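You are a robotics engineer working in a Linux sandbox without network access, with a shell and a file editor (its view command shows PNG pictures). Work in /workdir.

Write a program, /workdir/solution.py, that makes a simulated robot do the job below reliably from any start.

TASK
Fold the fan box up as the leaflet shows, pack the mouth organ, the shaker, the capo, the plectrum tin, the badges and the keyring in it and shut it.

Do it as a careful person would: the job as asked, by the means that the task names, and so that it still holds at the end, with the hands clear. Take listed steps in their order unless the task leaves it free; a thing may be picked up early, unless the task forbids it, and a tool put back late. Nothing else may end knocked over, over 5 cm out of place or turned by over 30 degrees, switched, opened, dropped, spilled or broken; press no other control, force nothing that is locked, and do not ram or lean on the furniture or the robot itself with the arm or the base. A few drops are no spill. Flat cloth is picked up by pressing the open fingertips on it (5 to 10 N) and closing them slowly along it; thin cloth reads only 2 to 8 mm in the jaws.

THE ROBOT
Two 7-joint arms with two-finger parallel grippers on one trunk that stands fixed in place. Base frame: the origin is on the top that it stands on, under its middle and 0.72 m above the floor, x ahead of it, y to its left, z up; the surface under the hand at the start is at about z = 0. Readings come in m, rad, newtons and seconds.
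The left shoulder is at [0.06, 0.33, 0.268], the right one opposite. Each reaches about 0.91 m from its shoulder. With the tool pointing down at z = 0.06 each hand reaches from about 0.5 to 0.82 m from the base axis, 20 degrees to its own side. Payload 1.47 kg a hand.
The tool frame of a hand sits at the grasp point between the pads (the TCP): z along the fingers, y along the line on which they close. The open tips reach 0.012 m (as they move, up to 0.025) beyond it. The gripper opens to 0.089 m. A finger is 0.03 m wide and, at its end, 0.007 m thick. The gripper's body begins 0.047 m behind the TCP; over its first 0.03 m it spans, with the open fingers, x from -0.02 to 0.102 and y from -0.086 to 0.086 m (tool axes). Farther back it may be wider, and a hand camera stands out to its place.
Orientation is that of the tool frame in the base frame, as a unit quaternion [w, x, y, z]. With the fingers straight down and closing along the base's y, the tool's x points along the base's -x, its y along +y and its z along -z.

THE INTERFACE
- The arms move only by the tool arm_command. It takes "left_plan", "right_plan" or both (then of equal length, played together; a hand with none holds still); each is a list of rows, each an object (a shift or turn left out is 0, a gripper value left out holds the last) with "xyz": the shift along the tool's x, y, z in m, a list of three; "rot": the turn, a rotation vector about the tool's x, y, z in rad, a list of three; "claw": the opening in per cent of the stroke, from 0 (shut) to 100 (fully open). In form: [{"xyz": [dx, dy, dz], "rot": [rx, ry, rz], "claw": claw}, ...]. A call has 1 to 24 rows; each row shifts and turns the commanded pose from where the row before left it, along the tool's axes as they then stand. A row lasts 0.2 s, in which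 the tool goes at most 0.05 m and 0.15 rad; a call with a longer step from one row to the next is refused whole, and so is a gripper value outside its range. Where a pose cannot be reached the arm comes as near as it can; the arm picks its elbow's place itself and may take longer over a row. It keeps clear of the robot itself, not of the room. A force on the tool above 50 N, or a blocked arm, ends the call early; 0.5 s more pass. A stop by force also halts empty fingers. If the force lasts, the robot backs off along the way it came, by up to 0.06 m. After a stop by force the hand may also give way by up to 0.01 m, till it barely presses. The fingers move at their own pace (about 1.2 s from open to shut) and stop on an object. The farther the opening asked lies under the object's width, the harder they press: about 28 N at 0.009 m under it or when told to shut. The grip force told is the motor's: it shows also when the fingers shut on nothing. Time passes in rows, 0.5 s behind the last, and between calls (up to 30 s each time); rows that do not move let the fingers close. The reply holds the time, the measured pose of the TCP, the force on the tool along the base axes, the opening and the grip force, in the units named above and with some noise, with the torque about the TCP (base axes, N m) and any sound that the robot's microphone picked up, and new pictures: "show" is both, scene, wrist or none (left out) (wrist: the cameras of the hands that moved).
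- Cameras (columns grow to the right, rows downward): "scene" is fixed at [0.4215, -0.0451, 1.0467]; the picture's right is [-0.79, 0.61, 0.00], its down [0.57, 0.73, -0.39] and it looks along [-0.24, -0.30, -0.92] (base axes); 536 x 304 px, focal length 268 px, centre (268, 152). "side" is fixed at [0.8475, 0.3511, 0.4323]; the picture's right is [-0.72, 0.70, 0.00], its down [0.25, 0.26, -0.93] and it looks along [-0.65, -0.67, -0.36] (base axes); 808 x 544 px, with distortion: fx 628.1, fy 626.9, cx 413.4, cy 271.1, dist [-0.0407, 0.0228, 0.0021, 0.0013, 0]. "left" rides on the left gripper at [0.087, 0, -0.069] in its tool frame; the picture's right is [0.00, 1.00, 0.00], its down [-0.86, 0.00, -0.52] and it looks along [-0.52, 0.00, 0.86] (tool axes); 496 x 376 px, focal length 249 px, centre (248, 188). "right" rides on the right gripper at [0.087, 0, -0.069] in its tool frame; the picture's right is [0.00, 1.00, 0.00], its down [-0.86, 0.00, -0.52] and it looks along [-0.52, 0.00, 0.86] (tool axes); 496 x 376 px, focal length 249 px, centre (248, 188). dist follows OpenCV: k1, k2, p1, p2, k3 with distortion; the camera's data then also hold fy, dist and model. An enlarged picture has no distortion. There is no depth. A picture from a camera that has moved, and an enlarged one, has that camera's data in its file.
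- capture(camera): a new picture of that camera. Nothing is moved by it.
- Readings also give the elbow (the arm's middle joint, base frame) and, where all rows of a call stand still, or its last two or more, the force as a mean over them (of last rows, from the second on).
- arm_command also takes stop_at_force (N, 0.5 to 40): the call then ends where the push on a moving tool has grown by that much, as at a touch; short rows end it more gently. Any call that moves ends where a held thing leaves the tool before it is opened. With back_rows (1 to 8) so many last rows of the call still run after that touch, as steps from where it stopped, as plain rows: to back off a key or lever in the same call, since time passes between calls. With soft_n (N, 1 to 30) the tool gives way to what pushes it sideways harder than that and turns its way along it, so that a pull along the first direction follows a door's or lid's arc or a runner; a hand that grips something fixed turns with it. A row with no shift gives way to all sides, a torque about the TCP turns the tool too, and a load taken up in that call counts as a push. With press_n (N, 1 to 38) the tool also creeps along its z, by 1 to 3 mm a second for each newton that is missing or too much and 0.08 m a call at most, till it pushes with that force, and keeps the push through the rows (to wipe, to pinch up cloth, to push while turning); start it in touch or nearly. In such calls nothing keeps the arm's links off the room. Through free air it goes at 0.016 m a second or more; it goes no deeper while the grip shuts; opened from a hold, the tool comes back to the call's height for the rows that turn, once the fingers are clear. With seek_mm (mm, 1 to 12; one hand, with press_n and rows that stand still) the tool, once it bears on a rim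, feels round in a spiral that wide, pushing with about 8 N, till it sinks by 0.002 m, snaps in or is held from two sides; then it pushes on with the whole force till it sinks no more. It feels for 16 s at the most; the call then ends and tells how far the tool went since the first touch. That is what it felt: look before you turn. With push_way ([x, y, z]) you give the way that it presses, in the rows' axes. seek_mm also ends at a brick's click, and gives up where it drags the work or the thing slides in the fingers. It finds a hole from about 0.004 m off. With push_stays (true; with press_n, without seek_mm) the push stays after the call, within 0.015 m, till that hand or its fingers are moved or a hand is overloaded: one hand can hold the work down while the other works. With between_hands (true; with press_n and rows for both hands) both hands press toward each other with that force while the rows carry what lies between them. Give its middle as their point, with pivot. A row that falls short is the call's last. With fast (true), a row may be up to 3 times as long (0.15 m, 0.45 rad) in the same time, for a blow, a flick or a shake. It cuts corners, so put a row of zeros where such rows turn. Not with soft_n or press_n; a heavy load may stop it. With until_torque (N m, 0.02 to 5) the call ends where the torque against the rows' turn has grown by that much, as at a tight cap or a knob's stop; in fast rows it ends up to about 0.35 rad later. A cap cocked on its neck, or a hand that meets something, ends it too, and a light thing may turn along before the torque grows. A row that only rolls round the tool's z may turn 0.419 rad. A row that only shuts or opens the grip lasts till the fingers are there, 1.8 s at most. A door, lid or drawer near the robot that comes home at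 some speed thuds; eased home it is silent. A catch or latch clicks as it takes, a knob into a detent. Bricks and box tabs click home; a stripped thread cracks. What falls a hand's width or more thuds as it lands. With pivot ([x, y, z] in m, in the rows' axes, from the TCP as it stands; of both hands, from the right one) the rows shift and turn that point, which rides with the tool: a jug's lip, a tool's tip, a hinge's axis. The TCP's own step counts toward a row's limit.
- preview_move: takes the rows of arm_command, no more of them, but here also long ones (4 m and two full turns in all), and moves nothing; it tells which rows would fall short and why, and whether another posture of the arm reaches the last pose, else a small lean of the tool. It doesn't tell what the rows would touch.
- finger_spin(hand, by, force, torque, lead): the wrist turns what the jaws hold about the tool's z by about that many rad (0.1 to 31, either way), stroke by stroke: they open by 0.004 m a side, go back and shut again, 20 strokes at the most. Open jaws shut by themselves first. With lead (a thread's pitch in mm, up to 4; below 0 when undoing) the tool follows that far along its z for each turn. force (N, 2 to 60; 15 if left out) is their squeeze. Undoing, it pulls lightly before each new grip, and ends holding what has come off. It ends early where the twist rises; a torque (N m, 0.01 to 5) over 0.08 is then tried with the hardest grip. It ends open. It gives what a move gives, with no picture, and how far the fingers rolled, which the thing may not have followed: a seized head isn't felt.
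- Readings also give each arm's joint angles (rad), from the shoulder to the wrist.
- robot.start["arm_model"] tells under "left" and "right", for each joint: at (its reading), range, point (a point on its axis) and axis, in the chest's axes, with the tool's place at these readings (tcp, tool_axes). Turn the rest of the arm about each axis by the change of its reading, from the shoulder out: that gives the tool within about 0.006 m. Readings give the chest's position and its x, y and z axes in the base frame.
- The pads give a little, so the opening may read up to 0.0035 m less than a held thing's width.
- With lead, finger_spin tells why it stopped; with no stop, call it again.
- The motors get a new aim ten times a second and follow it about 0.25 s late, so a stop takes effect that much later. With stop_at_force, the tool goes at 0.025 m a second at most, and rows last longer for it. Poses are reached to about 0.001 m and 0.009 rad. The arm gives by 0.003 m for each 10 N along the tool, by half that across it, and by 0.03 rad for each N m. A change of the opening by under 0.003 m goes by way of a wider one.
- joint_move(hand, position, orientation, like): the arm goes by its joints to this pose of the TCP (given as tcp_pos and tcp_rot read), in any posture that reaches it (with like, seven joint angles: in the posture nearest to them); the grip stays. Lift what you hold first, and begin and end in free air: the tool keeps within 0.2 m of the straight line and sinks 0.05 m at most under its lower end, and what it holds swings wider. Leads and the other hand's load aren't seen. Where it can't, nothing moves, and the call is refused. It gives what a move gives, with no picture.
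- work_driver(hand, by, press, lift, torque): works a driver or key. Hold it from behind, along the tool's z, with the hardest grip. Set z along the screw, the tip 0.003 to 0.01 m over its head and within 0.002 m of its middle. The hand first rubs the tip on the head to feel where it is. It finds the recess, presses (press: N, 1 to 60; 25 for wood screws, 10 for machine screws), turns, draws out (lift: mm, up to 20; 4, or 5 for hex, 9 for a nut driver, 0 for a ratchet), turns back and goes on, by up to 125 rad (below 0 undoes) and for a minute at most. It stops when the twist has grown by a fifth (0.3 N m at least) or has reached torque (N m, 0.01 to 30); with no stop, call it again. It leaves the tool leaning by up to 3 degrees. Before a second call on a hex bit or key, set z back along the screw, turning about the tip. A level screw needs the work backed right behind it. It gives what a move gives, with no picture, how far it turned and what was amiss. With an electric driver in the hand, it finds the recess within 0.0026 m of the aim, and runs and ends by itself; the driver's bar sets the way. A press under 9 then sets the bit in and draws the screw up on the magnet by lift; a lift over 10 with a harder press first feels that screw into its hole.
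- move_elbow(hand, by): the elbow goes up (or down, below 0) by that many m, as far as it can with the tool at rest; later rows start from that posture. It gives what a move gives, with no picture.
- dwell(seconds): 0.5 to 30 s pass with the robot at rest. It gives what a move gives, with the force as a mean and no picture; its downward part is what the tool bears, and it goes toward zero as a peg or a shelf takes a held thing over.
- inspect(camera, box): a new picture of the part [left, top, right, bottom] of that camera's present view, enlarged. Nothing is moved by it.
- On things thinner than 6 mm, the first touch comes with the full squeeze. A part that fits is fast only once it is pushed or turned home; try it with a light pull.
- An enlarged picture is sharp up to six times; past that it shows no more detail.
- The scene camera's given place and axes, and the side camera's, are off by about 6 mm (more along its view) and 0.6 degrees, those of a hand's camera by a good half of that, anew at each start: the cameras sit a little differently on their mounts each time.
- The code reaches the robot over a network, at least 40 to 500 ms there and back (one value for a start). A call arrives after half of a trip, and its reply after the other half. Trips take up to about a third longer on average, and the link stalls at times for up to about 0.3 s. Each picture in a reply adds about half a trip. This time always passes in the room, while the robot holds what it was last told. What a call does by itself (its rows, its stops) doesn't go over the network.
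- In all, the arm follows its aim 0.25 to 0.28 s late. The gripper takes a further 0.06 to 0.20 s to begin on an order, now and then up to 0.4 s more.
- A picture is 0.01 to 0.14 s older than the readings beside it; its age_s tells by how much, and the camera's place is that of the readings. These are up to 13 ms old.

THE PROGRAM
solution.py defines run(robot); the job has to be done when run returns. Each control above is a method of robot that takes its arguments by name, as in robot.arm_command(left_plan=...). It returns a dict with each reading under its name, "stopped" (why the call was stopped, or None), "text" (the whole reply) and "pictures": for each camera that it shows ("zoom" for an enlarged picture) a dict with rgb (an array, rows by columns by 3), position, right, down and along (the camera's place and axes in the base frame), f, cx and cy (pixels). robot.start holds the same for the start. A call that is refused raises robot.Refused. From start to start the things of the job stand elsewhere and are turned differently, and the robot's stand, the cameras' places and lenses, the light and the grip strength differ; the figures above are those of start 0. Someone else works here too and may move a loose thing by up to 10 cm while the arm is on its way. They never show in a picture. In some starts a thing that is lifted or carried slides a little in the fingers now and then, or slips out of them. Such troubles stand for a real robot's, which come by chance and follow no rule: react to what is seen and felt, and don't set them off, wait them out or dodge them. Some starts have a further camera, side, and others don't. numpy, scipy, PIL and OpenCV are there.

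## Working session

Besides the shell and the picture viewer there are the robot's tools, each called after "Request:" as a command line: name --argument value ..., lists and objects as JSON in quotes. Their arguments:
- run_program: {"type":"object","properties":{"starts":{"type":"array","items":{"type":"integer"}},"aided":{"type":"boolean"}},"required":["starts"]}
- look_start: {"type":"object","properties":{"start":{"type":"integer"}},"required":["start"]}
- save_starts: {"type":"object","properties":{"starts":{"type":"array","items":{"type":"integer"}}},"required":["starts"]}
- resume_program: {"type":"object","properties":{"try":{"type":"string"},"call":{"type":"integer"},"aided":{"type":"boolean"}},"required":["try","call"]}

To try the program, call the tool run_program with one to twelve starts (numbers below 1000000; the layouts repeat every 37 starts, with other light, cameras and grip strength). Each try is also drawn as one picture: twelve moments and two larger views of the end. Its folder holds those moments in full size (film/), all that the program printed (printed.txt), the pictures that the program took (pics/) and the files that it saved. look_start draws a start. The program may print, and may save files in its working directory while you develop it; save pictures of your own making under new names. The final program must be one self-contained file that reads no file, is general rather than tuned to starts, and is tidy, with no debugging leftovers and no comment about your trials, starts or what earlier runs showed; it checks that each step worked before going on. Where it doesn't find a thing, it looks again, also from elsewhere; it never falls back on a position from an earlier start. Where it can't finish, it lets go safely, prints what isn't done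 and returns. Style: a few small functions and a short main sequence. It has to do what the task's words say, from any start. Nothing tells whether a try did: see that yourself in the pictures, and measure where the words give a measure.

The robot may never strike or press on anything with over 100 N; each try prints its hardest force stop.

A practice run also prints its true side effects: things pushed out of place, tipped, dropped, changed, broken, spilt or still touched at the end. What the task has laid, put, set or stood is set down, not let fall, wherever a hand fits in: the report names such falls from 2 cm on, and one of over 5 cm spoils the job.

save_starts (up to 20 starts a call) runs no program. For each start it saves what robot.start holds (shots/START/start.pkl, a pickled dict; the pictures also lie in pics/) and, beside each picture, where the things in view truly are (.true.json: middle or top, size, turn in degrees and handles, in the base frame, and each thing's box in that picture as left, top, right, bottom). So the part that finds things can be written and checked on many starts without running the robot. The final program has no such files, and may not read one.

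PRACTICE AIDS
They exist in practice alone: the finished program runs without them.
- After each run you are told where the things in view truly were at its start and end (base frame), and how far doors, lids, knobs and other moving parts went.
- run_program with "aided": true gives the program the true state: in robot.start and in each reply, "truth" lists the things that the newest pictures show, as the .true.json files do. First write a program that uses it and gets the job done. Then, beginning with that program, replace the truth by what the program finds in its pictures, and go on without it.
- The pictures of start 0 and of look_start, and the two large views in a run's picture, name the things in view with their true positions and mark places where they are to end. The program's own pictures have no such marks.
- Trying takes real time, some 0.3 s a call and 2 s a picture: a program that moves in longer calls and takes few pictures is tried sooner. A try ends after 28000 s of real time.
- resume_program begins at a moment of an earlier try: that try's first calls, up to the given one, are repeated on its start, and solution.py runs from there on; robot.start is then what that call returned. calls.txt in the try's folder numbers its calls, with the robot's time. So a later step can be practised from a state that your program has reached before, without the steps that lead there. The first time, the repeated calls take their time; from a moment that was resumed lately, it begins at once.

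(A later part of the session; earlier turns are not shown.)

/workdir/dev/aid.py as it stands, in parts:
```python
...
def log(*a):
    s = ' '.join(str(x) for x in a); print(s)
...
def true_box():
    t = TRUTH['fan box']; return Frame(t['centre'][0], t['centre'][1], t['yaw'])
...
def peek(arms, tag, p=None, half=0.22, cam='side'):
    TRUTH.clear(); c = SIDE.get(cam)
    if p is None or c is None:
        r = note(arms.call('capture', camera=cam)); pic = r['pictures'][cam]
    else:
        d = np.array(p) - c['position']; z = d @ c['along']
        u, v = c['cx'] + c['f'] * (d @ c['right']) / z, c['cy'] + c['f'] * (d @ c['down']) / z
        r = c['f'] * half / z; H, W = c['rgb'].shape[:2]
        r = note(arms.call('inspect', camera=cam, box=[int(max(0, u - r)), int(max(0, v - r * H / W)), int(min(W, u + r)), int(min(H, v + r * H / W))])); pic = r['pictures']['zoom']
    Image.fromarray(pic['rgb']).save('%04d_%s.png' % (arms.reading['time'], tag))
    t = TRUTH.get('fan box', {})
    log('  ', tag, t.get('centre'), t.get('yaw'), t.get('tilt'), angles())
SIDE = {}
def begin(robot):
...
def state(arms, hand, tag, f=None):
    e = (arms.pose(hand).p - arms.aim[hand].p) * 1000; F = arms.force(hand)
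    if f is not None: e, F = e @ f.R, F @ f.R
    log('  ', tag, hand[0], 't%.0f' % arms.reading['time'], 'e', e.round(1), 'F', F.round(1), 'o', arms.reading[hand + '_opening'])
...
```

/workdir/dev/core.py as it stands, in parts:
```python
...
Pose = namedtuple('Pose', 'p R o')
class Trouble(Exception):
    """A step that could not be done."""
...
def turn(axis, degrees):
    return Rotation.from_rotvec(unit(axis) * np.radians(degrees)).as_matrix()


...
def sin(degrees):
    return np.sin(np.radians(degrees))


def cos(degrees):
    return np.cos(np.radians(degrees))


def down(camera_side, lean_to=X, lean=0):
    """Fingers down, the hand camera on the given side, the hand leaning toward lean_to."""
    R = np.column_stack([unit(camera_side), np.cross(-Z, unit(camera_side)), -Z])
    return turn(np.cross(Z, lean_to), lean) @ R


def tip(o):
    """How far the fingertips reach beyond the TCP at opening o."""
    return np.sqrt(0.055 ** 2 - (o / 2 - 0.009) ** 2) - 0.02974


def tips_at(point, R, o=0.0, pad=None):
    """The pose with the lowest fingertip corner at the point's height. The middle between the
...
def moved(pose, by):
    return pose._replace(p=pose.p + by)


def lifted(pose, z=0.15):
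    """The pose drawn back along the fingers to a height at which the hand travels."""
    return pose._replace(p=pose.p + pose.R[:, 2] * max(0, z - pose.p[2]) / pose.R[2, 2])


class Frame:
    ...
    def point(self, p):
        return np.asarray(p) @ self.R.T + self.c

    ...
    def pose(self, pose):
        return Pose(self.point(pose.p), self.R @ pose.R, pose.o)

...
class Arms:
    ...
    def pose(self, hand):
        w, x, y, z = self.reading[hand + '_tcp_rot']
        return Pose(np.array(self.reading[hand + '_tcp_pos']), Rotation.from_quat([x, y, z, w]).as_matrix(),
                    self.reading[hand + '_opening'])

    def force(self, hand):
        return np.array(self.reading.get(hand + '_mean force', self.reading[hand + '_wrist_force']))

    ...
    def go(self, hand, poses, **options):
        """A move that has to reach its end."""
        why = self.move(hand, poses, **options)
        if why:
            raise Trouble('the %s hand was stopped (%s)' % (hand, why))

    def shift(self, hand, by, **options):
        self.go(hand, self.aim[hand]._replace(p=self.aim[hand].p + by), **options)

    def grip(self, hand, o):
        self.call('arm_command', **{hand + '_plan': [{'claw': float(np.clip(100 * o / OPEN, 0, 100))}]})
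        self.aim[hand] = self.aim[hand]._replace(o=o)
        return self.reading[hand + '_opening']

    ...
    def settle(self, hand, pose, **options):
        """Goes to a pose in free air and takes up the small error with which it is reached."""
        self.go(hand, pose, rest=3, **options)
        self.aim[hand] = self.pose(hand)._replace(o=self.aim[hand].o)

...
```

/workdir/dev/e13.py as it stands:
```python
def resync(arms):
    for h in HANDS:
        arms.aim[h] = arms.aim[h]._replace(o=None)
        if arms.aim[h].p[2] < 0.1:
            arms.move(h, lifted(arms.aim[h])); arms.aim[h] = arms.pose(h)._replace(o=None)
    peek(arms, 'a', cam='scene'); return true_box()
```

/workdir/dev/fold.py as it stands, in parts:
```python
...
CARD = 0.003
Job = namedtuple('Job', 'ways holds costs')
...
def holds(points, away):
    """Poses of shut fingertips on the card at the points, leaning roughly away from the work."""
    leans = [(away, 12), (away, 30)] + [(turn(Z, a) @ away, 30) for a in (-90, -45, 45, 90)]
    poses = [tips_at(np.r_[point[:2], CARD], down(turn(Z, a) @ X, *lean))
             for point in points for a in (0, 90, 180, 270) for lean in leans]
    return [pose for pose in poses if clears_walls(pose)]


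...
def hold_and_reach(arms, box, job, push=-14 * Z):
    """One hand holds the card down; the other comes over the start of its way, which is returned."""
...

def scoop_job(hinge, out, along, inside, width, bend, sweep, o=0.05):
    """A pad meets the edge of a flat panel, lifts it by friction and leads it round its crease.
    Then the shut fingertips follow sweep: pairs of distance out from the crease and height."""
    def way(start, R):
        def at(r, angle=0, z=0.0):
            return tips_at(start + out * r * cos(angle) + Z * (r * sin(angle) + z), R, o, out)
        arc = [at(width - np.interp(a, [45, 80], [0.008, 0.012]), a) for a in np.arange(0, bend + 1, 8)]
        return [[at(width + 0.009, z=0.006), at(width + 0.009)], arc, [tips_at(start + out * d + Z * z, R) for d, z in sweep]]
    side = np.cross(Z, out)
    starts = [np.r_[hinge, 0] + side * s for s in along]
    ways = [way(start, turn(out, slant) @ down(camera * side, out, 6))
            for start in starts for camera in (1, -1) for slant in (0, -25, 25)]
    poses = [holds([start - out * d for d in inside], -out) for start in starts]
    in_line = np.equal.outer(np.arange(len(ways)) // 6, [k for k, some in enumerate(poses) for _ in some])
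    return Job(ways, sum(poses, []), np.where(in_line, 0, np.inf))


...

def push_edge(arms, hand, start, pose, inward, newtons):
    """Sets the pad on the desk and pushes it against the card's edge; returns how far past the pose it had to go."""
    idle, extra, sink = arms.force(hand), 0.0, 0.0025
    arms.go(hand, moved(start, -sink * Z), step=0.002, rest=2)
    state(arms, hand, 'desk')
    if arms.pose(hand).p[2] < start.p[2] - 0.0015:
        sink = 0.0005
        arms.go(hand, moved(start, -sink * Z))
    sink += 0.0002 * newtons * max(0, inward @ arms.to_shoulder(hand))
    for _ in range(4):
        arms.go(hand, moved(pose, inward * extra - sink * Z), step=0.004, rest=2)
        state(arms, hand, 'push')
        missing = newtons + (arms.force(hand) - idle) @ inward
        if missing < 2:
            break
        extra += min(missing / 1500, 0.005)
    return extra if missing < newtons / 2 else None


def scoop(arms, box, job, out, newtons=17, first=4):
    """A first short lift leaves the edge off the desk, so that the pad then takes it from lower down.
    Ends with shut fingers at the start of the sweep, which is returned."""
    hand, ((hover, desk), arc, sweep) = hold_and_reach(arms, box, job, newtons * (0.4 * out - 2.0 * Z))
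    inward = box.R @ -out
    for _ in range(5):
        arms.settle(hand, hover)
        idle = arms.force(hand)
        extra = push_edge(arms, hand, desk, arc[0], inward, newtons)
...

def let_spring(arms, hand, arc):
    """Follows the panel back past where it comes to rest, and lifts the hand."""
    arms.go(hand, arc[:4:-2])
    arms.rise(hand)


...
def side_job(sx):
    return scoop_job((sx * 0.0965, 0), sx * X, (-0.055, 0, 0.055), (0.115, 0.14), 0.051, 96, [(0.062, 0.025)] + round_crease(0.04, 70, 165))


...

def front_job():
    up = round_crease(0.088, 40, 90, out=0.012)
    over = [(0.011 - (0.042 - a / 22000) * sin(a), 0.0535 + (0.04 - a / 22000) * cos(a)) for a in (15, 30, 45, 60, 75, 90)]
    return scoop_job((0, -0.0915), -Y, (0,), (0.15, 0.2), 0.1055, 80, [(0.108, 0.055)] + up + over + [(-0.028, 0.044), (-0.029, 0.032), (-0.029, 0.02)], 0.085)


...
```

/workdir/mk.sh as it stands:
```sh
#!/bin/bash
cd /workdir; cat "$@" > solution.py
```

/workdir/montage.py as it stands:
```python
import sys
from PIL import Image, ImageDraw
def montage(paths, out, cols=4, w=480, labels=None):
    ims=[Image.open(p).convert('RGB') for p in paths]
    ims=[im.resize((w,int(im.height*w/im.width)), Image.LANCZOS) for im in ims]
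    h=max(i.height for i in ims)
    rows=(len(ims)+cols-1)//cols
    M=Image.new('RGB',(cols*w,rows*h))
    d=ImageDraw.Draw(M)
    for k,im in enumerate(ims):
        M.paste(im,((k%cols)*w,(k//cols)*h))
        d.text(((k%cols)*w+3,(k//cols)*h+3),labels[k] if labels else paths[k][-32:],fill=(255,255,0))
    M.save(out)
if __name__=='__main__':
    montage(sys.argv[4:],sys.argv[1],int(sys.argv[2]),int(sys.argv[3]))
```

Request:
resume_program --try "runs/032_start17" --call 60 --aided true

```text
start 17: the program ran to its end; ended at 313 s after 107 calls; force stops 0; side effects: fan box back is still touched; picture: runs/034_start17/film.png
truly, at the start (base frame, m): fan box middle [0.275, 0.207, 0.002], turned 6.0 degrees; mouth organ middle [0.392, -0.1, 0.019], turned 180.0 degrees; fan box inside top [0.274, 0.208, 0.003], turned 6.0 degrees; shaker middle [0.386, -0.26, 0.018], turned -179.0 degrees; capo middle [0.389, -0.18, 0.017], turned 176.0 degrees; plectrum tin middle [0.282, -0.096, 0.016], turned 175.0 degrees; badges middle [0.276, -0.256, 0.017], turned 178.0 degrees; keyring middle [0.279, -0.176, 0.018], turned -178.0 degrees; fan box right front ear middle [0.408, 0.102, 0.002], turned to -0.0 degrees (shut 90.0, open 0.0); fan box inner wall middle [0.292, 0.033, 0.002], turned to 0.0 degrees (shut 90.0, open 0.0); fan box wall top middle [0.289, 0.061, 0.002], turned to -0.0 degrees (shut 90.0, open 0.0); fan box right side middle [0.396, 0.219, 0.002], turned to 0.0 degrees (shut 90.0, open 0.0); fan box front wall middle [0.286, 0.09, 0.002], turned to -0.0 degrees (shut 90.0, open 0.0); gift board middle [0.344, -0.179, 0.004], turned 178.0 degrees; fan box right back ear middle [0.384, 0.335, 0.002], turned to 0.0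 degrees (shut 90.0, open 0.0); fan box left front ear middle [0.165, 0.078, 0.002], turned to -0.0 degrees (shut 90.0, open 0.0)
truly, at the end (base frame, m): fan box middle [0.348, 0.169, 0.002], turned 11.0 degrees; mouth organ middle [0.392, -0.1, 0.019], turned 180.0 degrees; fan box inside top [0.347, 0.17, 0.003], turned 11.0 degrees; shaker middle [0.386, -0.26, 0.018], turned -179.0 degrees; capo middle [0.389, -0.18, 0.017], turned 176.0 degrees; plectrum tin middle [0.282, -0.096, 0.016], turned 175.0 degrees; badges middle [0.276, -0.256, 0.017], turned 178.0 degrees; keyring middle [0.279, -0.176, 0.018], turned -178.0 degrees; fan box back wall middle [0.325, 0.284, 0.002], turned to -0.0 degrees (shut 90.0, open 0.0); fan box right back ear middle [0.4, 0.274, 0.03], turned to 80.1 degrees (shut 90.0, open 0.0); fan box inner wall middle [0.371, 0.048, 0.073], turned to 14.3 degrees (shut 90.0, open 0.0); fan box left back ear middle [0.254, 0.248, 0.034], turned to 74.6 degrees (shut 90.0, open 0.0); fan box lid middle [0.304, 0.394, 0.002], turned to 0.0 degrees (shut 90.0, open 0.0); fan box wall top middle [0.371, 0.047, 0.045], turned to 30.3 degrees (shut 90.0, open 0.0); fan box front wall middle [0.368, 0.063, 0.021], turned to 50.9 degrees (shut 90.0, open 0.0); fan box left front ear middle [0.291, 0.062, 0.034], turned to 78.9 degrees (shut 90.0, open 0.0)
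truly, parts that move: fan box right front ear turns from 90 (shut) to 0 (open) degrees: -0 at the start, -72.2 to 116.8 on the way, 86.4 at the end; fan box inner wall turns from 90 (shut) to 0 (open) degrees: 0 at the start, -1.5 to 32.4 on the way, 14.3 at the end; fan box wall top turns from 90 (shut) to 0 (open) degrees: -0 at the start, -0 to 61 on the way, 30.3 at the end; fan box right side turns from 90 (shut) to 0 (open) degrees: 0 at the start, 0 to 159.2 on the way, 83.7 at the end; fan box front wall turns from 90 (shut) to 0 (open) degrees: -0 at the start, -0 to 92.1 on the way, 50.9 at the end; fan box right back ear turns from 90 (shut) to 0 (open) degrees: 0 at the start, -72.1 to 118.3 on the way, 80.1 at the end; fan box left front ear turns from 90 (shut) to 0 (open) degrees: -0 at the start, -29.9 to 115.9 on the way, 78.9 at the end; fan box left side turns from 90 (shut) to 0 (open) degrees: 0 at the start, 0 to 148.2 on the way, 76.8 at the end
op': 30.3, 'front wall': 50.9, 'left front ear': 78.9}
  plan right 0 15 room 0.050
    press [ 0.4 -1.1 -3.1]
   holder moved [ 1.  -0.1 -1.6] [ 0.38 -1.16 10.78]
   lock r t293 e [ 0.1 -0.8  2.3] F [-0.7 -4.8  4.9] o 0.0582
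   lock [0.348, 0.164, 0.002] 11.0 0 {'inner wall': 11.0, 'wall top': 22.0, 'front wall': 86.6, 'right back ear': 80.2, 'right front ear': 89.0, 'left front ear': 89.2, 'left back ear': 74.8}
   lock r t296 e [ 1.6 -1.4  1.2] F [-0.7 -5.1  6. ] o 0.0569
   lock [0.348, 0.164, 0.002] 11.0 0 {'wall top': 25.8, 'inner wall': 11.8, 'front wall': 85.3, 'right back ear': 80.2, 'right front ear': 88.8, 'left front ear': 88.3, 'left back ear': 74.8}
   lock r t298 e [ 1.1 -1.5  1.9] F [-0.  -4.2  5.5] o 0.0569
   lock [0.348, 0.164, 0.002] 11.0 0 {'wall top': 35.8, 'inner wall': 17.1, 'front wall': 84.5, 'right back ear': 80.2, 'right front ear': 88.6, 'left front ear': 90.6, 'left back ear': 74.8}
  stop right stopped in row 3 (right hand): the held thing left the tool; the commanded pose is now the measured one
   lock r t301 e [ 0.2  0.3 -0.3] F [-0.1 -0.9  1.9] o 0.0549
   lock [0.346, 0.167, 0.002] 10.0 0 {'wall top': 38.3, 'front wall': 86.8, 'inner wall': 18.1, 'right back ear': 80.2, 'right front ear': 89.0, 'left front ear': 95.2, 'left back ear': 74.7}
   close r t303 e [ 0.5 -0.6  3.5] F [-2.5 -2.   7.7] o 0.0415
   close [0.346, 0.168, 0.002] 11.0 0 {'wall top': 31.6, 'front wall': 84.2, 'inner wall': 21.7, 'right back ear': 80.2, 'right front ear': 88.6, 'left front ear': 89.1, 'left back ear': 74.7}
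[]
   close r t305 e [ 1.8 -0.5  6.4] F [-3.8 -3.7 11.9] o 0.0362
   close [0.347, 0.168, 0.002] 11.0 0 {'wall top': 25.6, 'front wall': 81.4, 'inner wall': 24.5, 'right back ear': 80.2, 'right front ear': 88.1, 'left front ear': 86.8, 'left back ear': 74.7}
[]
   close r t307 e [ 2.1 -1.1  6.8] F [-1.7 -4.4 13.7] o 0.0344
   close [0.347, 0.168, 0.002] 11.0 0 {'wall top': 30.2, 'front wall': 75.0, 'inner wall': 24.0, 'right back ear': 80.2, 'right front ear': 86.9, 'left front ear': 84.6, 'left back ear': 74.7}
[]
   pinch r t309 e [ 2.1 -1.1  6.8] F [-1.3 -5.  14. ] o 0.0344
[]
   pinch [0.347, 0.168, 0.002] 11.0 0 {'wall top': 30.2, 'front wall': 75.0, 'inner wall': 23.9, 'right back ear': 80.2, 'right front ear': 86.9, 'left front ear': 84.6, 'left back ear': 74.7}
   free [0.348, 0.169, 0.002] 11.0 0 {'right back ear': 80.1, 'inner wall': 14.3, 'left back ear': 74.6, 'wall top': 30.3, 'front wall': 50.9, 'left front ear': 78.9}
```

```bash
cd /workdir && cut -c1-230 runs/034_start17/printed.txt | grep -v -e "press \[" -e "push " -e "desk " -e holder | head -36; python montage.py /tmp/m.png 3 520 $(ls runs/034_start17/0*_roll*.png) $(ls runs/034_start17/0*_lock.png | tail -3); grep -n "" runs/034_start17/calls.txt | sed -n 100,140p | cut -d: -f2 | tr '\n' ';'
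```

```text
   a [0.351, 0.162, 0.002] 12.0 0 {'right side': 88.8, 'left side': 76.2, 'right back ear': -33.9, 'right front ear': -33.7, 'left front ear': -16.3, 'left back ear': -16.3}
  plan right 12 18 room 0.064
   nudge r t136 e [-1.  -0.4 -0.1] F [ 2.1 -0.7  0.4] o 0.0
   ear [0.348, 0.162, 0.002] 11.0 0 {'right back ear': -33.9, 'right side': 89.3, 'right front ear': 80.4, 'left back ear': -16.3, 'left side': 76.1}
  plan right 0 52 room 0.063
   nudge r t160 e [-1.   0.3  0.7] F [-0.6 -0.2 -0.2] o 0.0
   ear [0.349, 0.163, 0.002] 11.0 0 {'right back ear': -33.9, 'right side': 89.2, 'left front ear': 78.8, 'left back ear': -16.2, 'left side': 76.5}
  plan left 0 30 room 0.058
   nudge l t185 e [ 0.2 -1.3  0.3] F [0.5 0.4 0.1] o 0.0001
   ear [0.349, 0.163, 0.002] 11.0 0 {'right front ear': 80.3, 'left front ear': 78.8, 'right side': 89.6, 'right back ear': 80.5, 'left side': 76.5}
  plan right 11 36 room 0.003
  via park False
   nudge r t214 e [-1.3  0.3  0.8] F [-0.6  0.3  0.5] o 0.0
   ear [0.348, 0.162, 0.002] 11.0 0 {'right side': 89.6, 'right front ear': 80.3, 'right back ear': 80.5, 'left side': 76.8, 'left front ear': 78.7}
  plan right 0 20 room 0.069
   extra 0.0 mm
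   pre r t242 e [-0.4  0.5  0. ] F [ 0.  -0.1 -0. ] o 0.0848
   extra 0.0 mm
   pre r t253 e [ 0.5 -2.  -1. ] F [-0.7 -4.4  1.7] o 0.0865
   bent r t259 e [ 1.  -1.  -0.4] F [ 0.1 -1.9  0.7] o 0.0853
   roll r t268 e [1.7 0.8 4.1] F [ 0.2 -1.8  7.6] o 0.0
   roll [0.348, 0.164, 0.002] 11.0 0 {'inner wall': 13.6, 'wall top': 26.5, 'right back ear': 80.3, 'left back ear': 74.8, 'front wall': 67.9, 'right front ear': 85.3, 'left front ear': 81.9}
   roll r t270 e [ 0.3 -0.3  0.8] F [-0.1 -1.3  3. ] o 0.0
   roll [0.348, 0.164, 0.002] 11.0 0 {'inner wall': 9.4, 'wall top': 27.3, 'right back ear': 80.3, 'front wall': 91.0, 'left back ear': 74.8, 'right front ear': 94.4, 'left front ear': 97.4}
   roll r t272 e [1.  3.6 7.5] F [-1.7 -0.  11. ] o 0.0
   roll [0.348, 0.164, 0.002] 11.0 0 {'inner wall': 14.2, 'wall top': 61.0, 'front wall': 92.1, 'right back ear': 80.3, 'left back ear': 74.8, 'right front ear': 105.3, 'left front ear': 112.3}
   roll r t274 e [ 1.2  3.  12.5] F [-5.6 -4.6 22.3] o 0.0
   roll [0.348, 0.164, 0.002] 11.0 0 {'inner wall': 32.4, 'wall top': 55.9, 'front wall': 92.0, 'right back ear': 80.3, 'left back ear': 74.8, 'right front ear': 105.0, 'left front ear': 113.7}
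   rolled [0.348, 0.164, 0.002] 11.0 0 {'right back ear': 80.3, 'inner wall': 14.3, 'left back ear': 74.8, 'wall top': 30.3, 'front wall': 50.9, 'left front ear': 78.9}
  plan right 0 15 room 0.050
   lock r t293 e [ 0.1 -0.8  2.3] F [-0.7 -4.8  4.9] o 0.0582
   lock [0.348, 0.164, 0.002] 11.0 0 {'inner wall': 11.0, 'wall top': 22.0, 'front wall': 86.6, 'right back ear': 80.2, 'right front ear': 89.0, 'left front ear': 89.2, 'left back ear': 74.8}
   lock r t296 e [ 1.6 -1.4  1.2] F [-0.7 -5.1  6. ] o 0.0569
   lock [0.348, 0.164, 0.002] 11.0 0 {'wall top': 25.8, 'inner wall': 11.8, 'front wall': 85.3, 'right back ear': 80.2, 'right front ear': 88.8, 'left front ear': 88.3, 'left back ear': 74.8}
   lock r t298 e [ 1.1 -1.5  1.9] F [-0.  -4.2  5.5] o 0.0569
   lock [0.348, 0.164, 0.002] 11.0 0 {'wall top': 35.8, 'inner wall': 17.1, 'front wall': 84.5, 'right back ear': 80.2, 'right front ear': 88.6, 'left front ear': 90.6, 'left back ear': 74.8}
100 193.0 s arm_command;101 195.6 s arm_command;102 198.0 s joint_move;103 203.6 s joint_move;104 209.0 s arm_command;105 210.1 s arm_command;106 213.6 s arm_command;107 215.6 s arm_command;108 215.7 s inspect;109 217.9 s arm_command;110 220.1 s joint_move;111 222.3 s arm_command;112 224.9 s arm_command;113 228.9 s joint_move;114 231.0 s arm_command;115 233.2 s arm_command;116 235.3 s arm_command;117 237.8 s arm_command;118 241.5 s arm_command;119 242.9 s arm_command;120 244.4 s arm_command;121 246.4 s arm_command;122 249.0 s arm_command;123 252.7 s arm_command;124 254.6 s arm_command;125 256.3 s arm_command;126 259.3 s arm_command;127 261.5 s arm_command;128 263.6 s arm_command;129 264.8 s arm_command;130 267.9 s arm_command;131 268.0 s inspect;132 270.1 s arm_command;133 270.2 s inspect;134 272.3 s arm_command;135 272.5 s inspect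;136 274.2 s arm_command;137 274.4 s inspect;138 276.8 s arm_command;139 277.8 s arm_command;140 277.9 s inspect;
```

View /tmp/m.png

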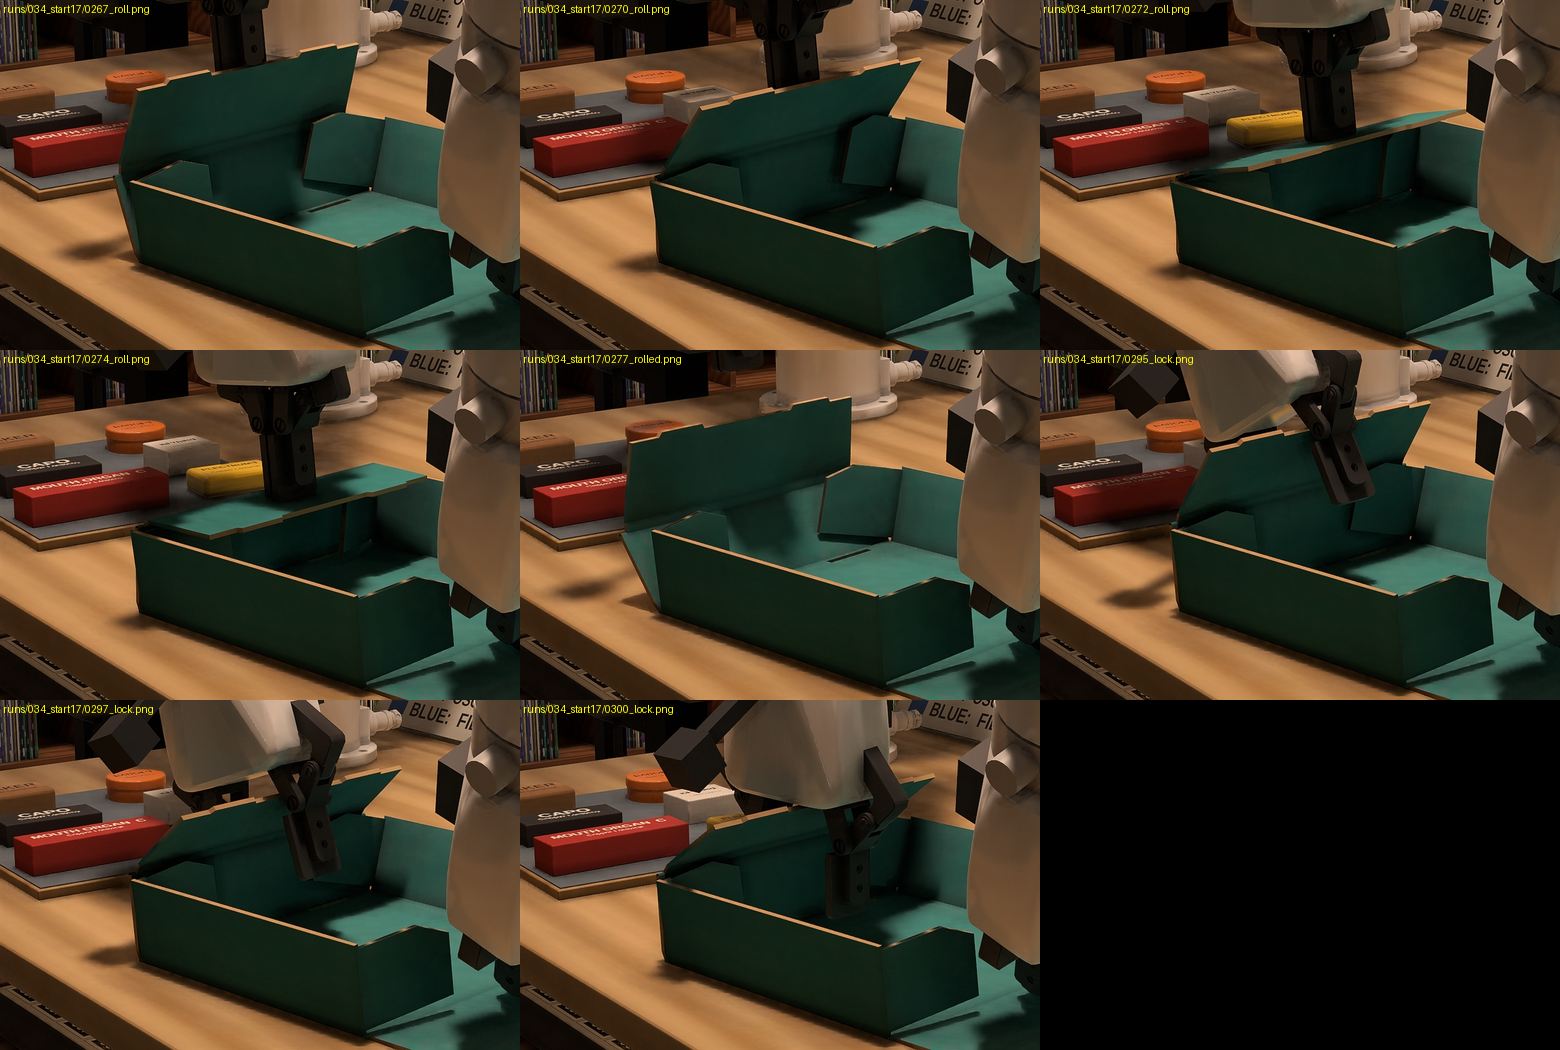

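```bash
cd /workdir && cat > dev/e17.py <<'EOF'
def sounds(arms):
    return [l for l in arms.reading['text'].split('\n') if 'click' in l or 'sound' in l or 'heard' in l]
def run(robot):
    arms = begin(robot); box = true_box(); hand = 'right'
    arms.aim[hand] = arms.aim[hand]._replace(o=0.0)
    cam = np.sign((box.R.T @ arms.pose(hand).R)[0, 0])
    R = down(cam * X, Y, 20); u = np.array([cos(20), -sin(20)]) * 0.0097
    def at(y, z): return box.pose(Pose(np.array([0, y, z]) - R[:, 2] * tip(0), R, 0.0))
    def inner(y, z): return at(*(np.array([y, z - 0.002]) - u))
    F = box.point([0, -0.09, 0.04])
    arms.go(hand, at(-0.215, 0.06))
    steps = [[inner(-0.0915 - 0.09 * cos(a), 0.0035 + 0.09 * sin(a)) for a in (40, 55, 70, 90)],
             [inner(-0.0654, 0.0845)], [inner(-0.0558, 0.0724)], [inner(-0.0634, 0.0687)], [inner(-0.06, 0.055)], [inner(-0.056, 0.042)],
             [at(-0.06, 0.033)], [at(-0.0585, 0.023)], [at(-0.066, 0.016)], [at(-0.0744, 0.015)], [at(-0.08, 0.015)]]
    for s in steps:
        arms.go(hand, s, step=0.012, rest=2); state(arms, hand, 'roll', box); log(sounds(arms)); peek(arms, 'roll', F, 0.16)
        if np.linalg.norm(arms.force(hand)) > 22: break
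    arms.go(hand, [at(-0.05, 0.03), at(-0.05, 0.13)]); peek(arms, 'free', F, 0.16)
EOF
sed -i "s/    log('  ', tag, t.get('centre'), t.get('yaw'), t.get('tilt'), angles())/    log('  ', tag, t.get('centre'), t.get('yaw'), t.get('tilt'), ' '.join('%s=%.0f' % (''.join(w[0] for w in k.split()), v) for k, v in sorted(angles().items())))/" dev/aid.py
./mk.sh dev/core.py dev/aid.py dev/fold.py dev/e17.py
```

```text
(no output)
```

Request:
resume_program --try "runs/034_start17" --call 129 --aided true

```text
start 17: the program ran to its end; ended at 292 s after 27 calls; force stops 0; side effects: fan box back is still touched; picture: runs/035_start17/film.png
truly, at the start (base frame, m): fan box middle [0.275, 0.207, 0.002], turned 6.0 degrees; mouth organ middle [0.392, -0.1, 0.019], turned 180.0 degrees; fan box inside top [0.274, 0.208, 0.003], turned 6.0 degrees; shaker middle [0.386, -0.26, 0.018], turned -179.0 degrees; capo middle [0.389, -0.18, 0.017], turned 176.0 degrees; plectrum tin middle [0.282, -0.096, 0.016], turned 175.0 degrees; badges middle [0.276, -0.256, 0.017], turned 178.0 degrees; keyring middle [0.279, -0.176, 0.018], turned -178.0 degrees; fan box right front ear middle [0.408, 0.102, 0.002], turned to -0.0 degrees (shut 90.0, open 0.0); fan box inner wall middle [0.292, 0.033, 0.002], turned to 0.0 degrees (shut 90.0, open 0.0); fan box wall top middle [0.289, 0.061, 0.002], turned to -0.0 degrees (shut 90.0, open 0.0); fan box right side middle [0.396, 0.219, 0.002], turned to 0.0 degrees (shut 90.0, open 0.0); fan box front wall middle [0.286, 0.09, 0.002], turned to -0.0 degrees (shut 90.0, open 0.0); gift board middle [0.344, -0.179, 0.004], turned 178.0 degrees; fan box right back ear middle [0.384, 0.335, 0.002], turned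 to 0.0 degrees (shut 90.0, open 0.0); fan box left front ear middle [0.165, 0.078, 0.002], turned to -0.0 degrees (shut 90.0, open 0.0)
truly, at the end (base frame, m): fan box middle [0.347, 0.163, 0.002], turned 10.0 degrees; mouth organ middle [0.392, -0.1, 0.019], turned 180.0 degrees; fan box inside top [0.346, 0.165, 0.003], turned 10.0 degrees; shaker middle [0.386, -0.26, 0.018], turned -179.0 degrees; capo middle [0.389, -0.18, 0.017], turned 176.0 degrees; plectrum tin middle [0.282, -0.096, 0.016], turned 175.0 degrees; badges middle [0.276, -0.256, 0.017], turned 178.0 degrees; keyring middle [0.279, -0.176, 0.018], turned -178.0 degrees; fan box back wall middle [0.325, 0.278, 0.002], turned to -0.0 degrees (shut 90.0, open 0.0); fan box right back ear middle [0.4, 0.267, 0.03], turned to 79.9 degrees (shut 90.0, open 0.0); fan box left back ear middle [0.254, 0.243, 0.033], turned to 75.0 degrees (shut 90.0, open 0.0); fan box lid middle [0.305, 0.389, 0.002], turned to 0.1 degrees (shut 90.0, open 0.0); fan box right side middle [0.444, 0.181, 0.027], turned to 83.4 degrees (shut 90.0, open 0.0); fan box left front ear middle [0.289, 0.057, 0.034], turned to 78.4 degrees (shut 90.0, open 0.0); fan box right front ear middle [0.433, 0.084, 0.03], turned to 79.9 degrees (shut 90.0, open 0.0); fan box right lid wing middle [0.415, 0.412, 0.002], turned to 0.1 degrees (shut 90.0, open 0.0)
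truly, parts that move: fan box right front ear turns from 90 (shut) to 0 (open) degrees: -0 at the start, -33.7 to 117.8 on the way, 79.9 at the end; fan box inner wall turns from 90 (shut) to 0 (open) degrees: 0 at the start, -1.5 to 12.1 on the way, 1 at the end; fan box wall top turns from 90 (shut) to 0 (open) degrees: -0 at the start, -0 to 15.6 on the way, 3.5 at the end; fan box right side turns from 90 (shut) to 0 (open) degrees: 0 at the start, 0 to 92 on the way, 83.4 at the end; fan box front wall turns from 90 (shut) to 0 (open) degrees: -0 at the start, -0.1 to 68.6 on the way, 30.4 at the end; fan box right back ear turns from 90 (shut) to 0 (open) degrees: 0 at the start, -33.9 to 118.9 on the way, 79.9 at the end; fan box left front ear turns from 90 (shut) to 0 (open) degrees: -0 at the start, -16.3 to 116.7 on the way, 78.4 at the end; fan box left side turns from 90 (shut) to 0 (open) degrees: 76.3 at the start, 68.6 to 90.9 on the way, 76.8 at the end
   roll r t270 e [0.3 0.1 1.8] F [-0.   0.1  0.5] o 0.0
[]
   roll [0.347, 0.163, 0.002] 10.0 0 fw=30 iw=1 lbe=75 lfe=78 rbe=80 rfe=80 wt=4
   roll r t272 e [-0.1  1.   1.8] F [0.1 0.3 0.1] o 0.0
[]
   roll [0.347, 0.163, 0.002] 10.0 0 fw=30 lbe=75 lfe=78 rbe=80 rfe=80 wt=4
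   roll r t274 e [-0.7  0.3  1.8] F [-0.  -0.2  0.1] o 0.0
[]
   roll [0.347, 0.163, 0.002] 10.0 0 fw=30 lbe=75 lfe=78 rbe=80 rfe=80 wt=4
   roll r t276 e [-0.7 -0.7  1.6] F [0.1 0.  0.2] o 0.0
[]
   roll [0.347, 0.163, 0.002] 10.0 0 fw=30 iw=1 lbe=75 lfe=78 rbe=80 rfe=80 wt=4
   roll r t278 e [-0.5  0.5  1.6] F [0.1 0.3 0.3] o 0.0
[]
   roll [0.347, 0.163, 0.002] 10.0 0 fw=30 iw=1 lbe=75 lfe=78 rbe=80 rfe=80 wt=4
   roll r t280 e [-0.8 -0.1  1.9] F [-0.1 -0.1 -0.3] o 0.0
[]
   roll [0.347, 0.163, 0.002] 10.0 0 fw=30 iw=1 lbe=75 lfe=78 rbe=80 rfe=80 wt=4
   roll r t282 e [-0.2 -0.8  2.2] F [ 0.   0.  -0.3] o 0.0
[]
   roll [0.347, 0.163, 0.002] 10.0 0 fw=30 iw=1 lbe=75 lfe=78 rbe=80 rfe=80 wt=4
   roll r t284 e [-1.  -0.1  2.5] F [ 0.1  0.4 -0. ] o 0.0
[]
   roll [0.347, 0.163, 0.002] 10.0 0 fw=30 iw=1 lbe=75 lfe=78 rbe=80 rfe=80 wt=4
   roll r t286 e [-0.4  0.   2.6] F [ 0.1  0.1 -0.4] o 0.0
[]
   roll [0.347, 0.163, 0.002] 10.0 0 fw=30 iw=1 lbe=75 lfe=78 rbe=80 rfe=80 wt=4
   roll r t287 e [-0.1  0.2  2.3] F [ 0.  -0.2  0.3] o 0.0
[]
   roll [0.347, 0.163, 0.002] 10.0 0 fw=30 iw=1 lbe=75 lfe=78 rbe=80 rfe=80 wt=4
   roll r t289 e [-0.4 -0.5  1.6] F [-0.4 -0.  -0.2] o 0.0
[]
   roll [0.347, 0.163, 0.002] 10.0 0 fw=30 iw=1 lbe=75 lfe=78 rbe=80 rfe=80 wt=4
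   free [0.347, 0.163, 0.002] 10.0 0 lbe=75 lfe=78 rbe=80 rfe=80 rs=83
```

```bash
cd /workdir && sed -i "s/arms.go(hand, at(-0.215, 0.06))/arms.go(hand, [at(-0.22, 0.06), at(-0.22, 0.035)])/; s/for a in (40, 55, 70, 90)\]/for a in (22, 40, 55, 70, 90)]/; s/ log(sounds(arms));/ sounds(arms) and log(sounds(arms));/" dev/e17.py && ./mk.sh dev/core.py dev/aid.py dev/fold.py dev/e17.py
```

```text
(no output)
```

Request:
resume_program --try "runs/034_start17" --call 129 --aided true

```text
start 17: the program crashed; ended at 282 s after 16 calls; force stops 1, the hardest at 55 N; side effects: fan box inner is still touched; fan box back is still touched; picture: runs/036_start17/film.png
truly, at the start (base frame, m): fan box middle [0.275, 0.207, 0.002], turned 6.0 degrees; mouth organ middle [0.392, -0.1, 0.019], turned 180.0 degrees; fan box inside top [0.274, 0.208, 0.003], turned 6.0 degrees; shaker middle [0.386, -0.26, 0.018], turned -179.0 degrees; capo middle [0.389, -0.18, 0.017], turned 176.0 degrees; plectrum tin middle [0.282, -0.096, 0.016], turned 175.0 degrees; badges middle [0.276, -0.256, 0.017], turned 178.0 degrees; keyring middle [0.279, -0.176, 0.018], turned -178.0 degrees; fan box right front ear middle [0.408, 0.102, 0.002], turned to -0.0 degrees (shut 90.0, open 0.0); fan box inner wall middle [0.292, 0.033, 0.002], turned to 0.0 degrees (shut 90.0, open 0.0); fan box wall top middle [0.289, 0.061, 0.002], turned to -0.0 degrees (shut 90.0, open 0.0); fan box right side middle [0.396, 0.219, 0.002], turned to 0.0 degrees (shut 90.0, open 0.0); fan box front wall middle [0.286, 0.09, 0.002], turned to -0.0 degrees (shut 90.0, open 0.0); gift board middle [0.344, -0.179, 0.004], turned 178.0 degrees; fan box right back ear middle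 [0.384, 0.335, 0.002], turned to 0.0 degrees (shut 90.0, open 0.0); fan box left front ear middle [0.165, 0.078, 0.002], turned to -0.0 degrees (shut 90.0, open 0.0)
truly, at the end (base frame, m): fan box middle [0.349, 0.172, 0.002], turned 11.0 degrees; mouth organ middle [0.392, -0.1, 0.019], turned 180.0 degrees; fan box inside top [0.349, 0.173, 0.003], turned 11.0 degrees; shaker middle [0.386, -0.26, 0.018], turned -179.0 degrees; capo middle [0.389, -0.18, 0.017], turned 176.0 degrees; plectrum tin middle [0.282, -0.096, 0.016], turned 175.0 degrees; badges middle [0.276, -0.256, 0.017], turned 178.0 degrees; keyring middle [0.279, -0.176, 0.018], turned -178.0 degrees; fan box inner wall middle [0.36, 0.114, 0.062], turned to 16.1 degrees (shut 90.0, open 0.0); fan box back wall middle [0.326, 0.287, 0.002], turned to 0.0 degrees (shut 90.0, open 0.0); fan box wall top middle [0.366, 0.088, 0.054], turned to 56.0 degrees (shut 90.0, open 0.0); fan box front wall middle [0.367, 0.083, 0.027], turned to 93.1 degrees (shut 90.0, open 0.0); fan box right back ear middle [0.402, 0.278, 0.031], turned to 79.8 degrees (shut 90.0, open 0.0); fan box left back ear middle [0.258, 0.251, 0.031], turned to 74.8 degrees (shut 90.0, open 0.0); fan box left front ear middle [0.292, 0.081, 0.031], turned to 110.8 degrees (shut 90.0, open 0.0); fan box right front ear middle [0.436, 0.109, 0.031], turned to 109.8 degrees (shut 90.0, open 0.0)
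truly, parts that move: fan box right front ear turns from 90 (shut) to 0 (open) degrees: -0 at the start, -0 to 137.6 on the way, 109.8 at the end; fan box inner wall turns from 90 (shut) to 0 (open) degrees: 0 at the start, 0 to 18 on the way, 16.1 at the end; fan box wall top turns from 90 (shut) to 0 (open) degrees: -0 at the start, -0 to 56 on the way, 56 at the end; fan box right side turns from 90 (shut) to 0 (open) degrees: 0 at the start, 0 to 0 on the way, 0 at the end; fan box front wall turns from 90 (shut) to 0 (open) degrees: -0 at the start, -0 to 95.7 on the way, 93.1 at the end; fan box right back ear turns from 90 (shut) to 0 (open) degrees: 0 at the start, 0 to 80 on the way, 79.8 at the end; fan box left front ear turns from 90 (shut) to 0 (open) degrees: -0 at the start, -0 to 118.2 on the way, 110.8 at the end; fan box back wall turns from 90 (shut) to 0 (open) degrees: -0 at the start, -0 to 3.1 on the way, 0 at the end
   roll r t270 e [-0.5 -0.8  1.8] F [-0.4 -1.1  0.3] o 0.0
   roll [0.347, 0.166, 0.006] 11.0 3 bw=3 fw=80 iw=10 lbe=75 lfe=86 rbe=80 rfe=88 wt=14
   roll r t273 e [ 0.2 -1.   1.9] F [ 0.5 -3.4  1.7] o 0.0
   roll [0.347, 0.166, 0.005] 11.0 2 bw=2 fw=94 iw=14 lbe=75 lfe=101 rbe=80 rfe=119 wt=21
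   roll r t275 e [ 0.3 -1.5  2.1] F [ 0.2 -3.9  1.4] o 0.0
   roll [0.347, 0.166, 0.002] 11.0 0 fw=96 iw=16 lbe=75 lfe=110 rbe=80 rfe=138 wt=33
   roll r t276 e [-0.1  1.1  3.7] F [ 0.6 -0.3  4.8] o 0.0
   roll [0.347, 0.166, 0.002] 11.0 0 fw=94 iw=16 lbe=75 lfe=107 rbe=80 rfe=121 wt=34
   roll r t279 e [0.  3.2 7.5] F [-1.6 -0.7  8.6] o 0.0
   roll [0.347, 0.166, 0.002] 11.0 0 fw=94 iw=17 lbe=75 lfe=115 rbe=80 rfe=121 wt=52
   roll r t281 e [-0.1  0.9 17. ] F [ -9.  -11.2  29.8] o 0.0
   roll [0.347, 0.166, 0.002] 11.0 0 fw=95 iw=18 lbe=75 lfe=118 rbe=80 rfe=126 wt=55
  stop right stopped in row 2 (right hand): the force on the tool passed its limit at 55 N (the readings are from after the stop); the commanded pose is now the measured one
Traceback (most recent call last):
  File "solution.py", line 631, in run
    arms.go(hand, [at(-0.05, 0.03), at(-0.05, 0.13)]); peek(arms, 'free', F, 0.16)
    ~~~~~~~^^^^^^^^^^^^^^^^^^^^^^^^^^^^^^^^^^^^^^^^^^
  File "solution.py", line 278, in go
    raise Trouble('the %s hand was stopped (%s)' % (hand, why))
<run_path>.Trouble: the right hand was stopped (stopped in row 2 (right hand): the force on the tool passed its limit at 55 N (the readings are from after the stop); the commanded pose is now the measured one)
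```

```bash
cd /workdir && python - <<'EOF'
from PIL import Image
import glob
fs=sorted(glob.glob('runs/036_start17/0*_roll.png'))[2:]
o=Image.new('RGB',(1600,1000))
for i,f in enumerate(fs):
    im=Image.open(f); W,H=im.size
    o.paste(im.crop((int(W*.15),int(H*.15),int(W*.9),int(H*.85))).resize((800,500),Image.LANCZOS).point(lambda v:min(255,int(255*(v/255)**0.5))),((i%2)*800,(i//2)*500))
o.save('/tmp/m.png')
EOF
```

```text
(no output)
```

View /tmp/m.png

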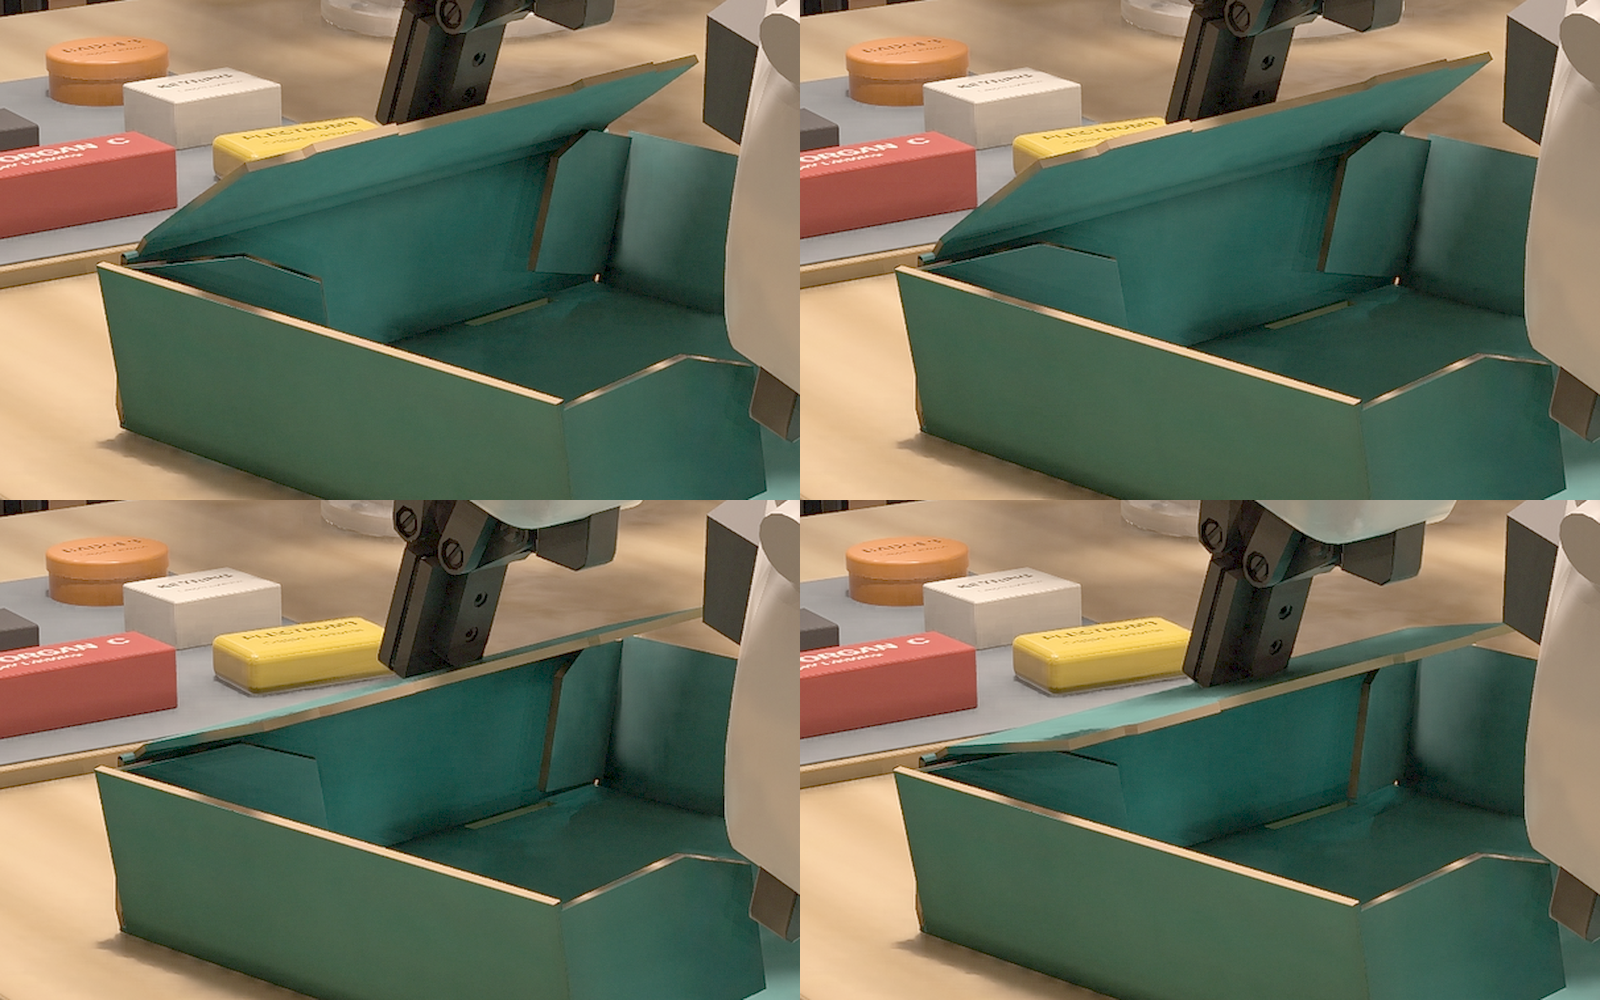

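```bash
cd /workdir && python - <<'EOF'
s=open('dev/fold.py').read()
old=s[s.index("def scoop_job"):s.index("def push_edge")]
new='''def scoop_job(hinge, out, along, inside, width, bend, sweep, o=0.05, lean=6):
    """A pad meets the edge of a flat panel and lifts it by friction. Then it follows bend, and the shut
    fingertips follow sweep; both are pairs of distance out from the crease and height."""
    def way(start, slant, camera):
        R, shut = (turn(out, slant) @ down(camera, out, a) for a in (6, lean))
        lift = [((width - 0.008) * cos(a), (width - 0.008) * sin(a)) for a in range(0, 33, 8)]
        return [[tips_at(start + out * d + Z * z, R, o, out) for d, z in stroke]
                for stroke in ([(width + 0.009, 0.006), (width + 0.009, 0)], lift, bend)] + [[tips_at(start + out * d + Z * z, shut) for d, z in sweep]]
    side = np.cross(Z, out)
    starts = [np.r_[hinge, 0] + side * s for s in along]
    ways = [way(start, slant, camera * side) for start in starts for camera in (1, -1) for slant in (0, -25, 25)]
    poses = [holds([start - out * d for d in inside], -out) for start in starts]
    in_line = np.equal.outer(np.arange(len(ways)) // 6, [k for k, some in enumerate(poses) for _ in some])
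    return Job(ways, sum(poses, []), np.where(in_line, 0, np.inf))


def round_crease(r, first, last, out=0.009, z=0.001):
    return [(r * cos(a) + out, r * sin(a) + z) for a in np.linspace(first, last, 9)]


'''
s=s.replace(old,new)
old=s[s.index("def scoop(arms"):s.index("def let_spring")]
new='''def scoop(arms, box, job, out, newtons=17):
    """A first short lift leaves the edge off the desk, so that the pad then takes it from lower down.
    Ends with shut fingers at the start of the sweep, which is returned."""
    hand, ((hover, desk), lift, bend, sweep) = hold_and_reach(arms, box, job, newtons * (0.4 * out - 2.0 * Z))
    inward = box.R @ -out
    for _ in range(5):
        arms.settle(hand, hover)
        idle = arms.force(hand)
        extra = push_edge(arms, hand, desk, lift[0], inward, newtons)
        if extra is None:
            arms.shift(hand, 0.01 * Z)
            continue
        log('   extra %.1f mm' % (1000 * extra))
        arms.go(hand, [moved(pose, inward * extra) for pose in lift[1:]], step=0.008, rest=2)
        state(arms, hand, 'pre', box)
        lifting = (idle - arms.force(hand)) @ inward > newtons / 3
        arms.go(hand, [moved(lift[-1], -0.03 * inward), moved(hover, 0.02 * Z - 0.005 * inward), hover])
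        if lifting:
            break
    else:
        raise Trouble('the pad slips off the edge of the card')
    arms.go(hand, [desk, moved(bend[0], inward * extra / 2)], step=0.005)
    arms.go(hand, [moved(pose, inward * extra / 2) for pose in bend[1:]], step=0.015, rest=2)
    state(arms, hand, 'bent', box); peek(arms, 'bent', bend[-1].p, 0.16)
    above = lifted(sweep[0], max(bend[-1].p[2], sweep[0].p[2]) + 0.035)
    arms.go(hand, [bend[-2], bend[-3], lifted(bend[-3], above.p[2]), above._replace(o=None)])
    arms.grip(hand, 0)
    arms.go(hand, sweep[0])
    return hand, sweep


'''
s=s.replace(old,new)
s=s.replace("0.051, 96, [(0.062, 0.025)]","0.051,\n                     round_crease(0.043, 0, 96, 0, 0), [(0.062, 0.025)]")
s=s[:s.index("def front_job")]+'''def on_strip(wall, top, inner, s, off):
    """The point s along the inner wall and off outside it, at these angles of the three front creases."""
    angles = np.cumsum([wall, top, inner, -90])
    return np.array([0.051, 0.0065, s, off]) @ np.column_stack([cos(angles), sin(angles)]) + (0, CARD / 2)


def front_job():
    """The top creases are bent while the wall is low: past upright, it would lever the ears into the box."""
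    curl = [on_strip(*angles, 0.048, 0) - (0.004, 0.006) for angles in ((15, 12, 10), (24, 28, 12), (28, 45, 12), (32, 58, 12))]
    rise = [on_strip(wall, 60, 12, 0.042, -0.002) for wall in (45, 58, 70, 82)]
    half = 0.0105 * np.array([cos(12), sin(12)])
    over = [on_strip(*state, -0.001) + half for state in ((50, 32, 4, 0.044), (62, 45, 9, 0.044), (72, 62, 12, 0.043), (79, 80, 13, 0.043), (82, 90, 20, 0.043))]
    down_ = [on_strip(*state, -0.002) - half for state in ((85, 92, 35, 0.024), (87, 92, 55, 0.027), (89, 91, 75, 0.032), (90, 90, 90, 0.034))]
    return scoop_job((0, -0.0915), -Y, (0,), (0.15, 0.2), 0.1055, [(0.1, 0)] + curl + rise,
                     [(0.085, 0.07)] + over + down_ + [down_[-1] + (0.005, 0)], 0.085, -12)
'''
open('dev/fold.py','w').write(s)
EOF
cat > dev/e17.py <<'EOF'
def sounds(arms):
    return [l for l in arms.reading['text'].split('\n') if 'click' in l or 'sound' in l or 'heard' in l]
def run(robot):
    arms = begin(robot); box = resync(arms); F = box.point([0, -0.09, 0.04])
    hand, sweep = scoop(arms, box, front_job(), -Y, 9)
    peek(arms, 'rest', F, 0.16)
    for s in sweep[1:]:
        arms.go(hand, s, step=0.012, rest=2); state(arms, hand, 'roll', box); sounds(arms) and log(sounds(arms)); peek(arms, 'roll', F, 0.16)
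        if np.linalg.norm(arms.force(hand)) > 22: break
    arms.shift(hand, box.R @ [0, 0.012, 0.01]); arms.rise(hand); peek(arms, 'free', F, 0.16)
EOF
./mk.sh dev/core.py dev/aid.py dev/fold.py dev/e13.py dev/e17.py
```

```text
(no output)
```

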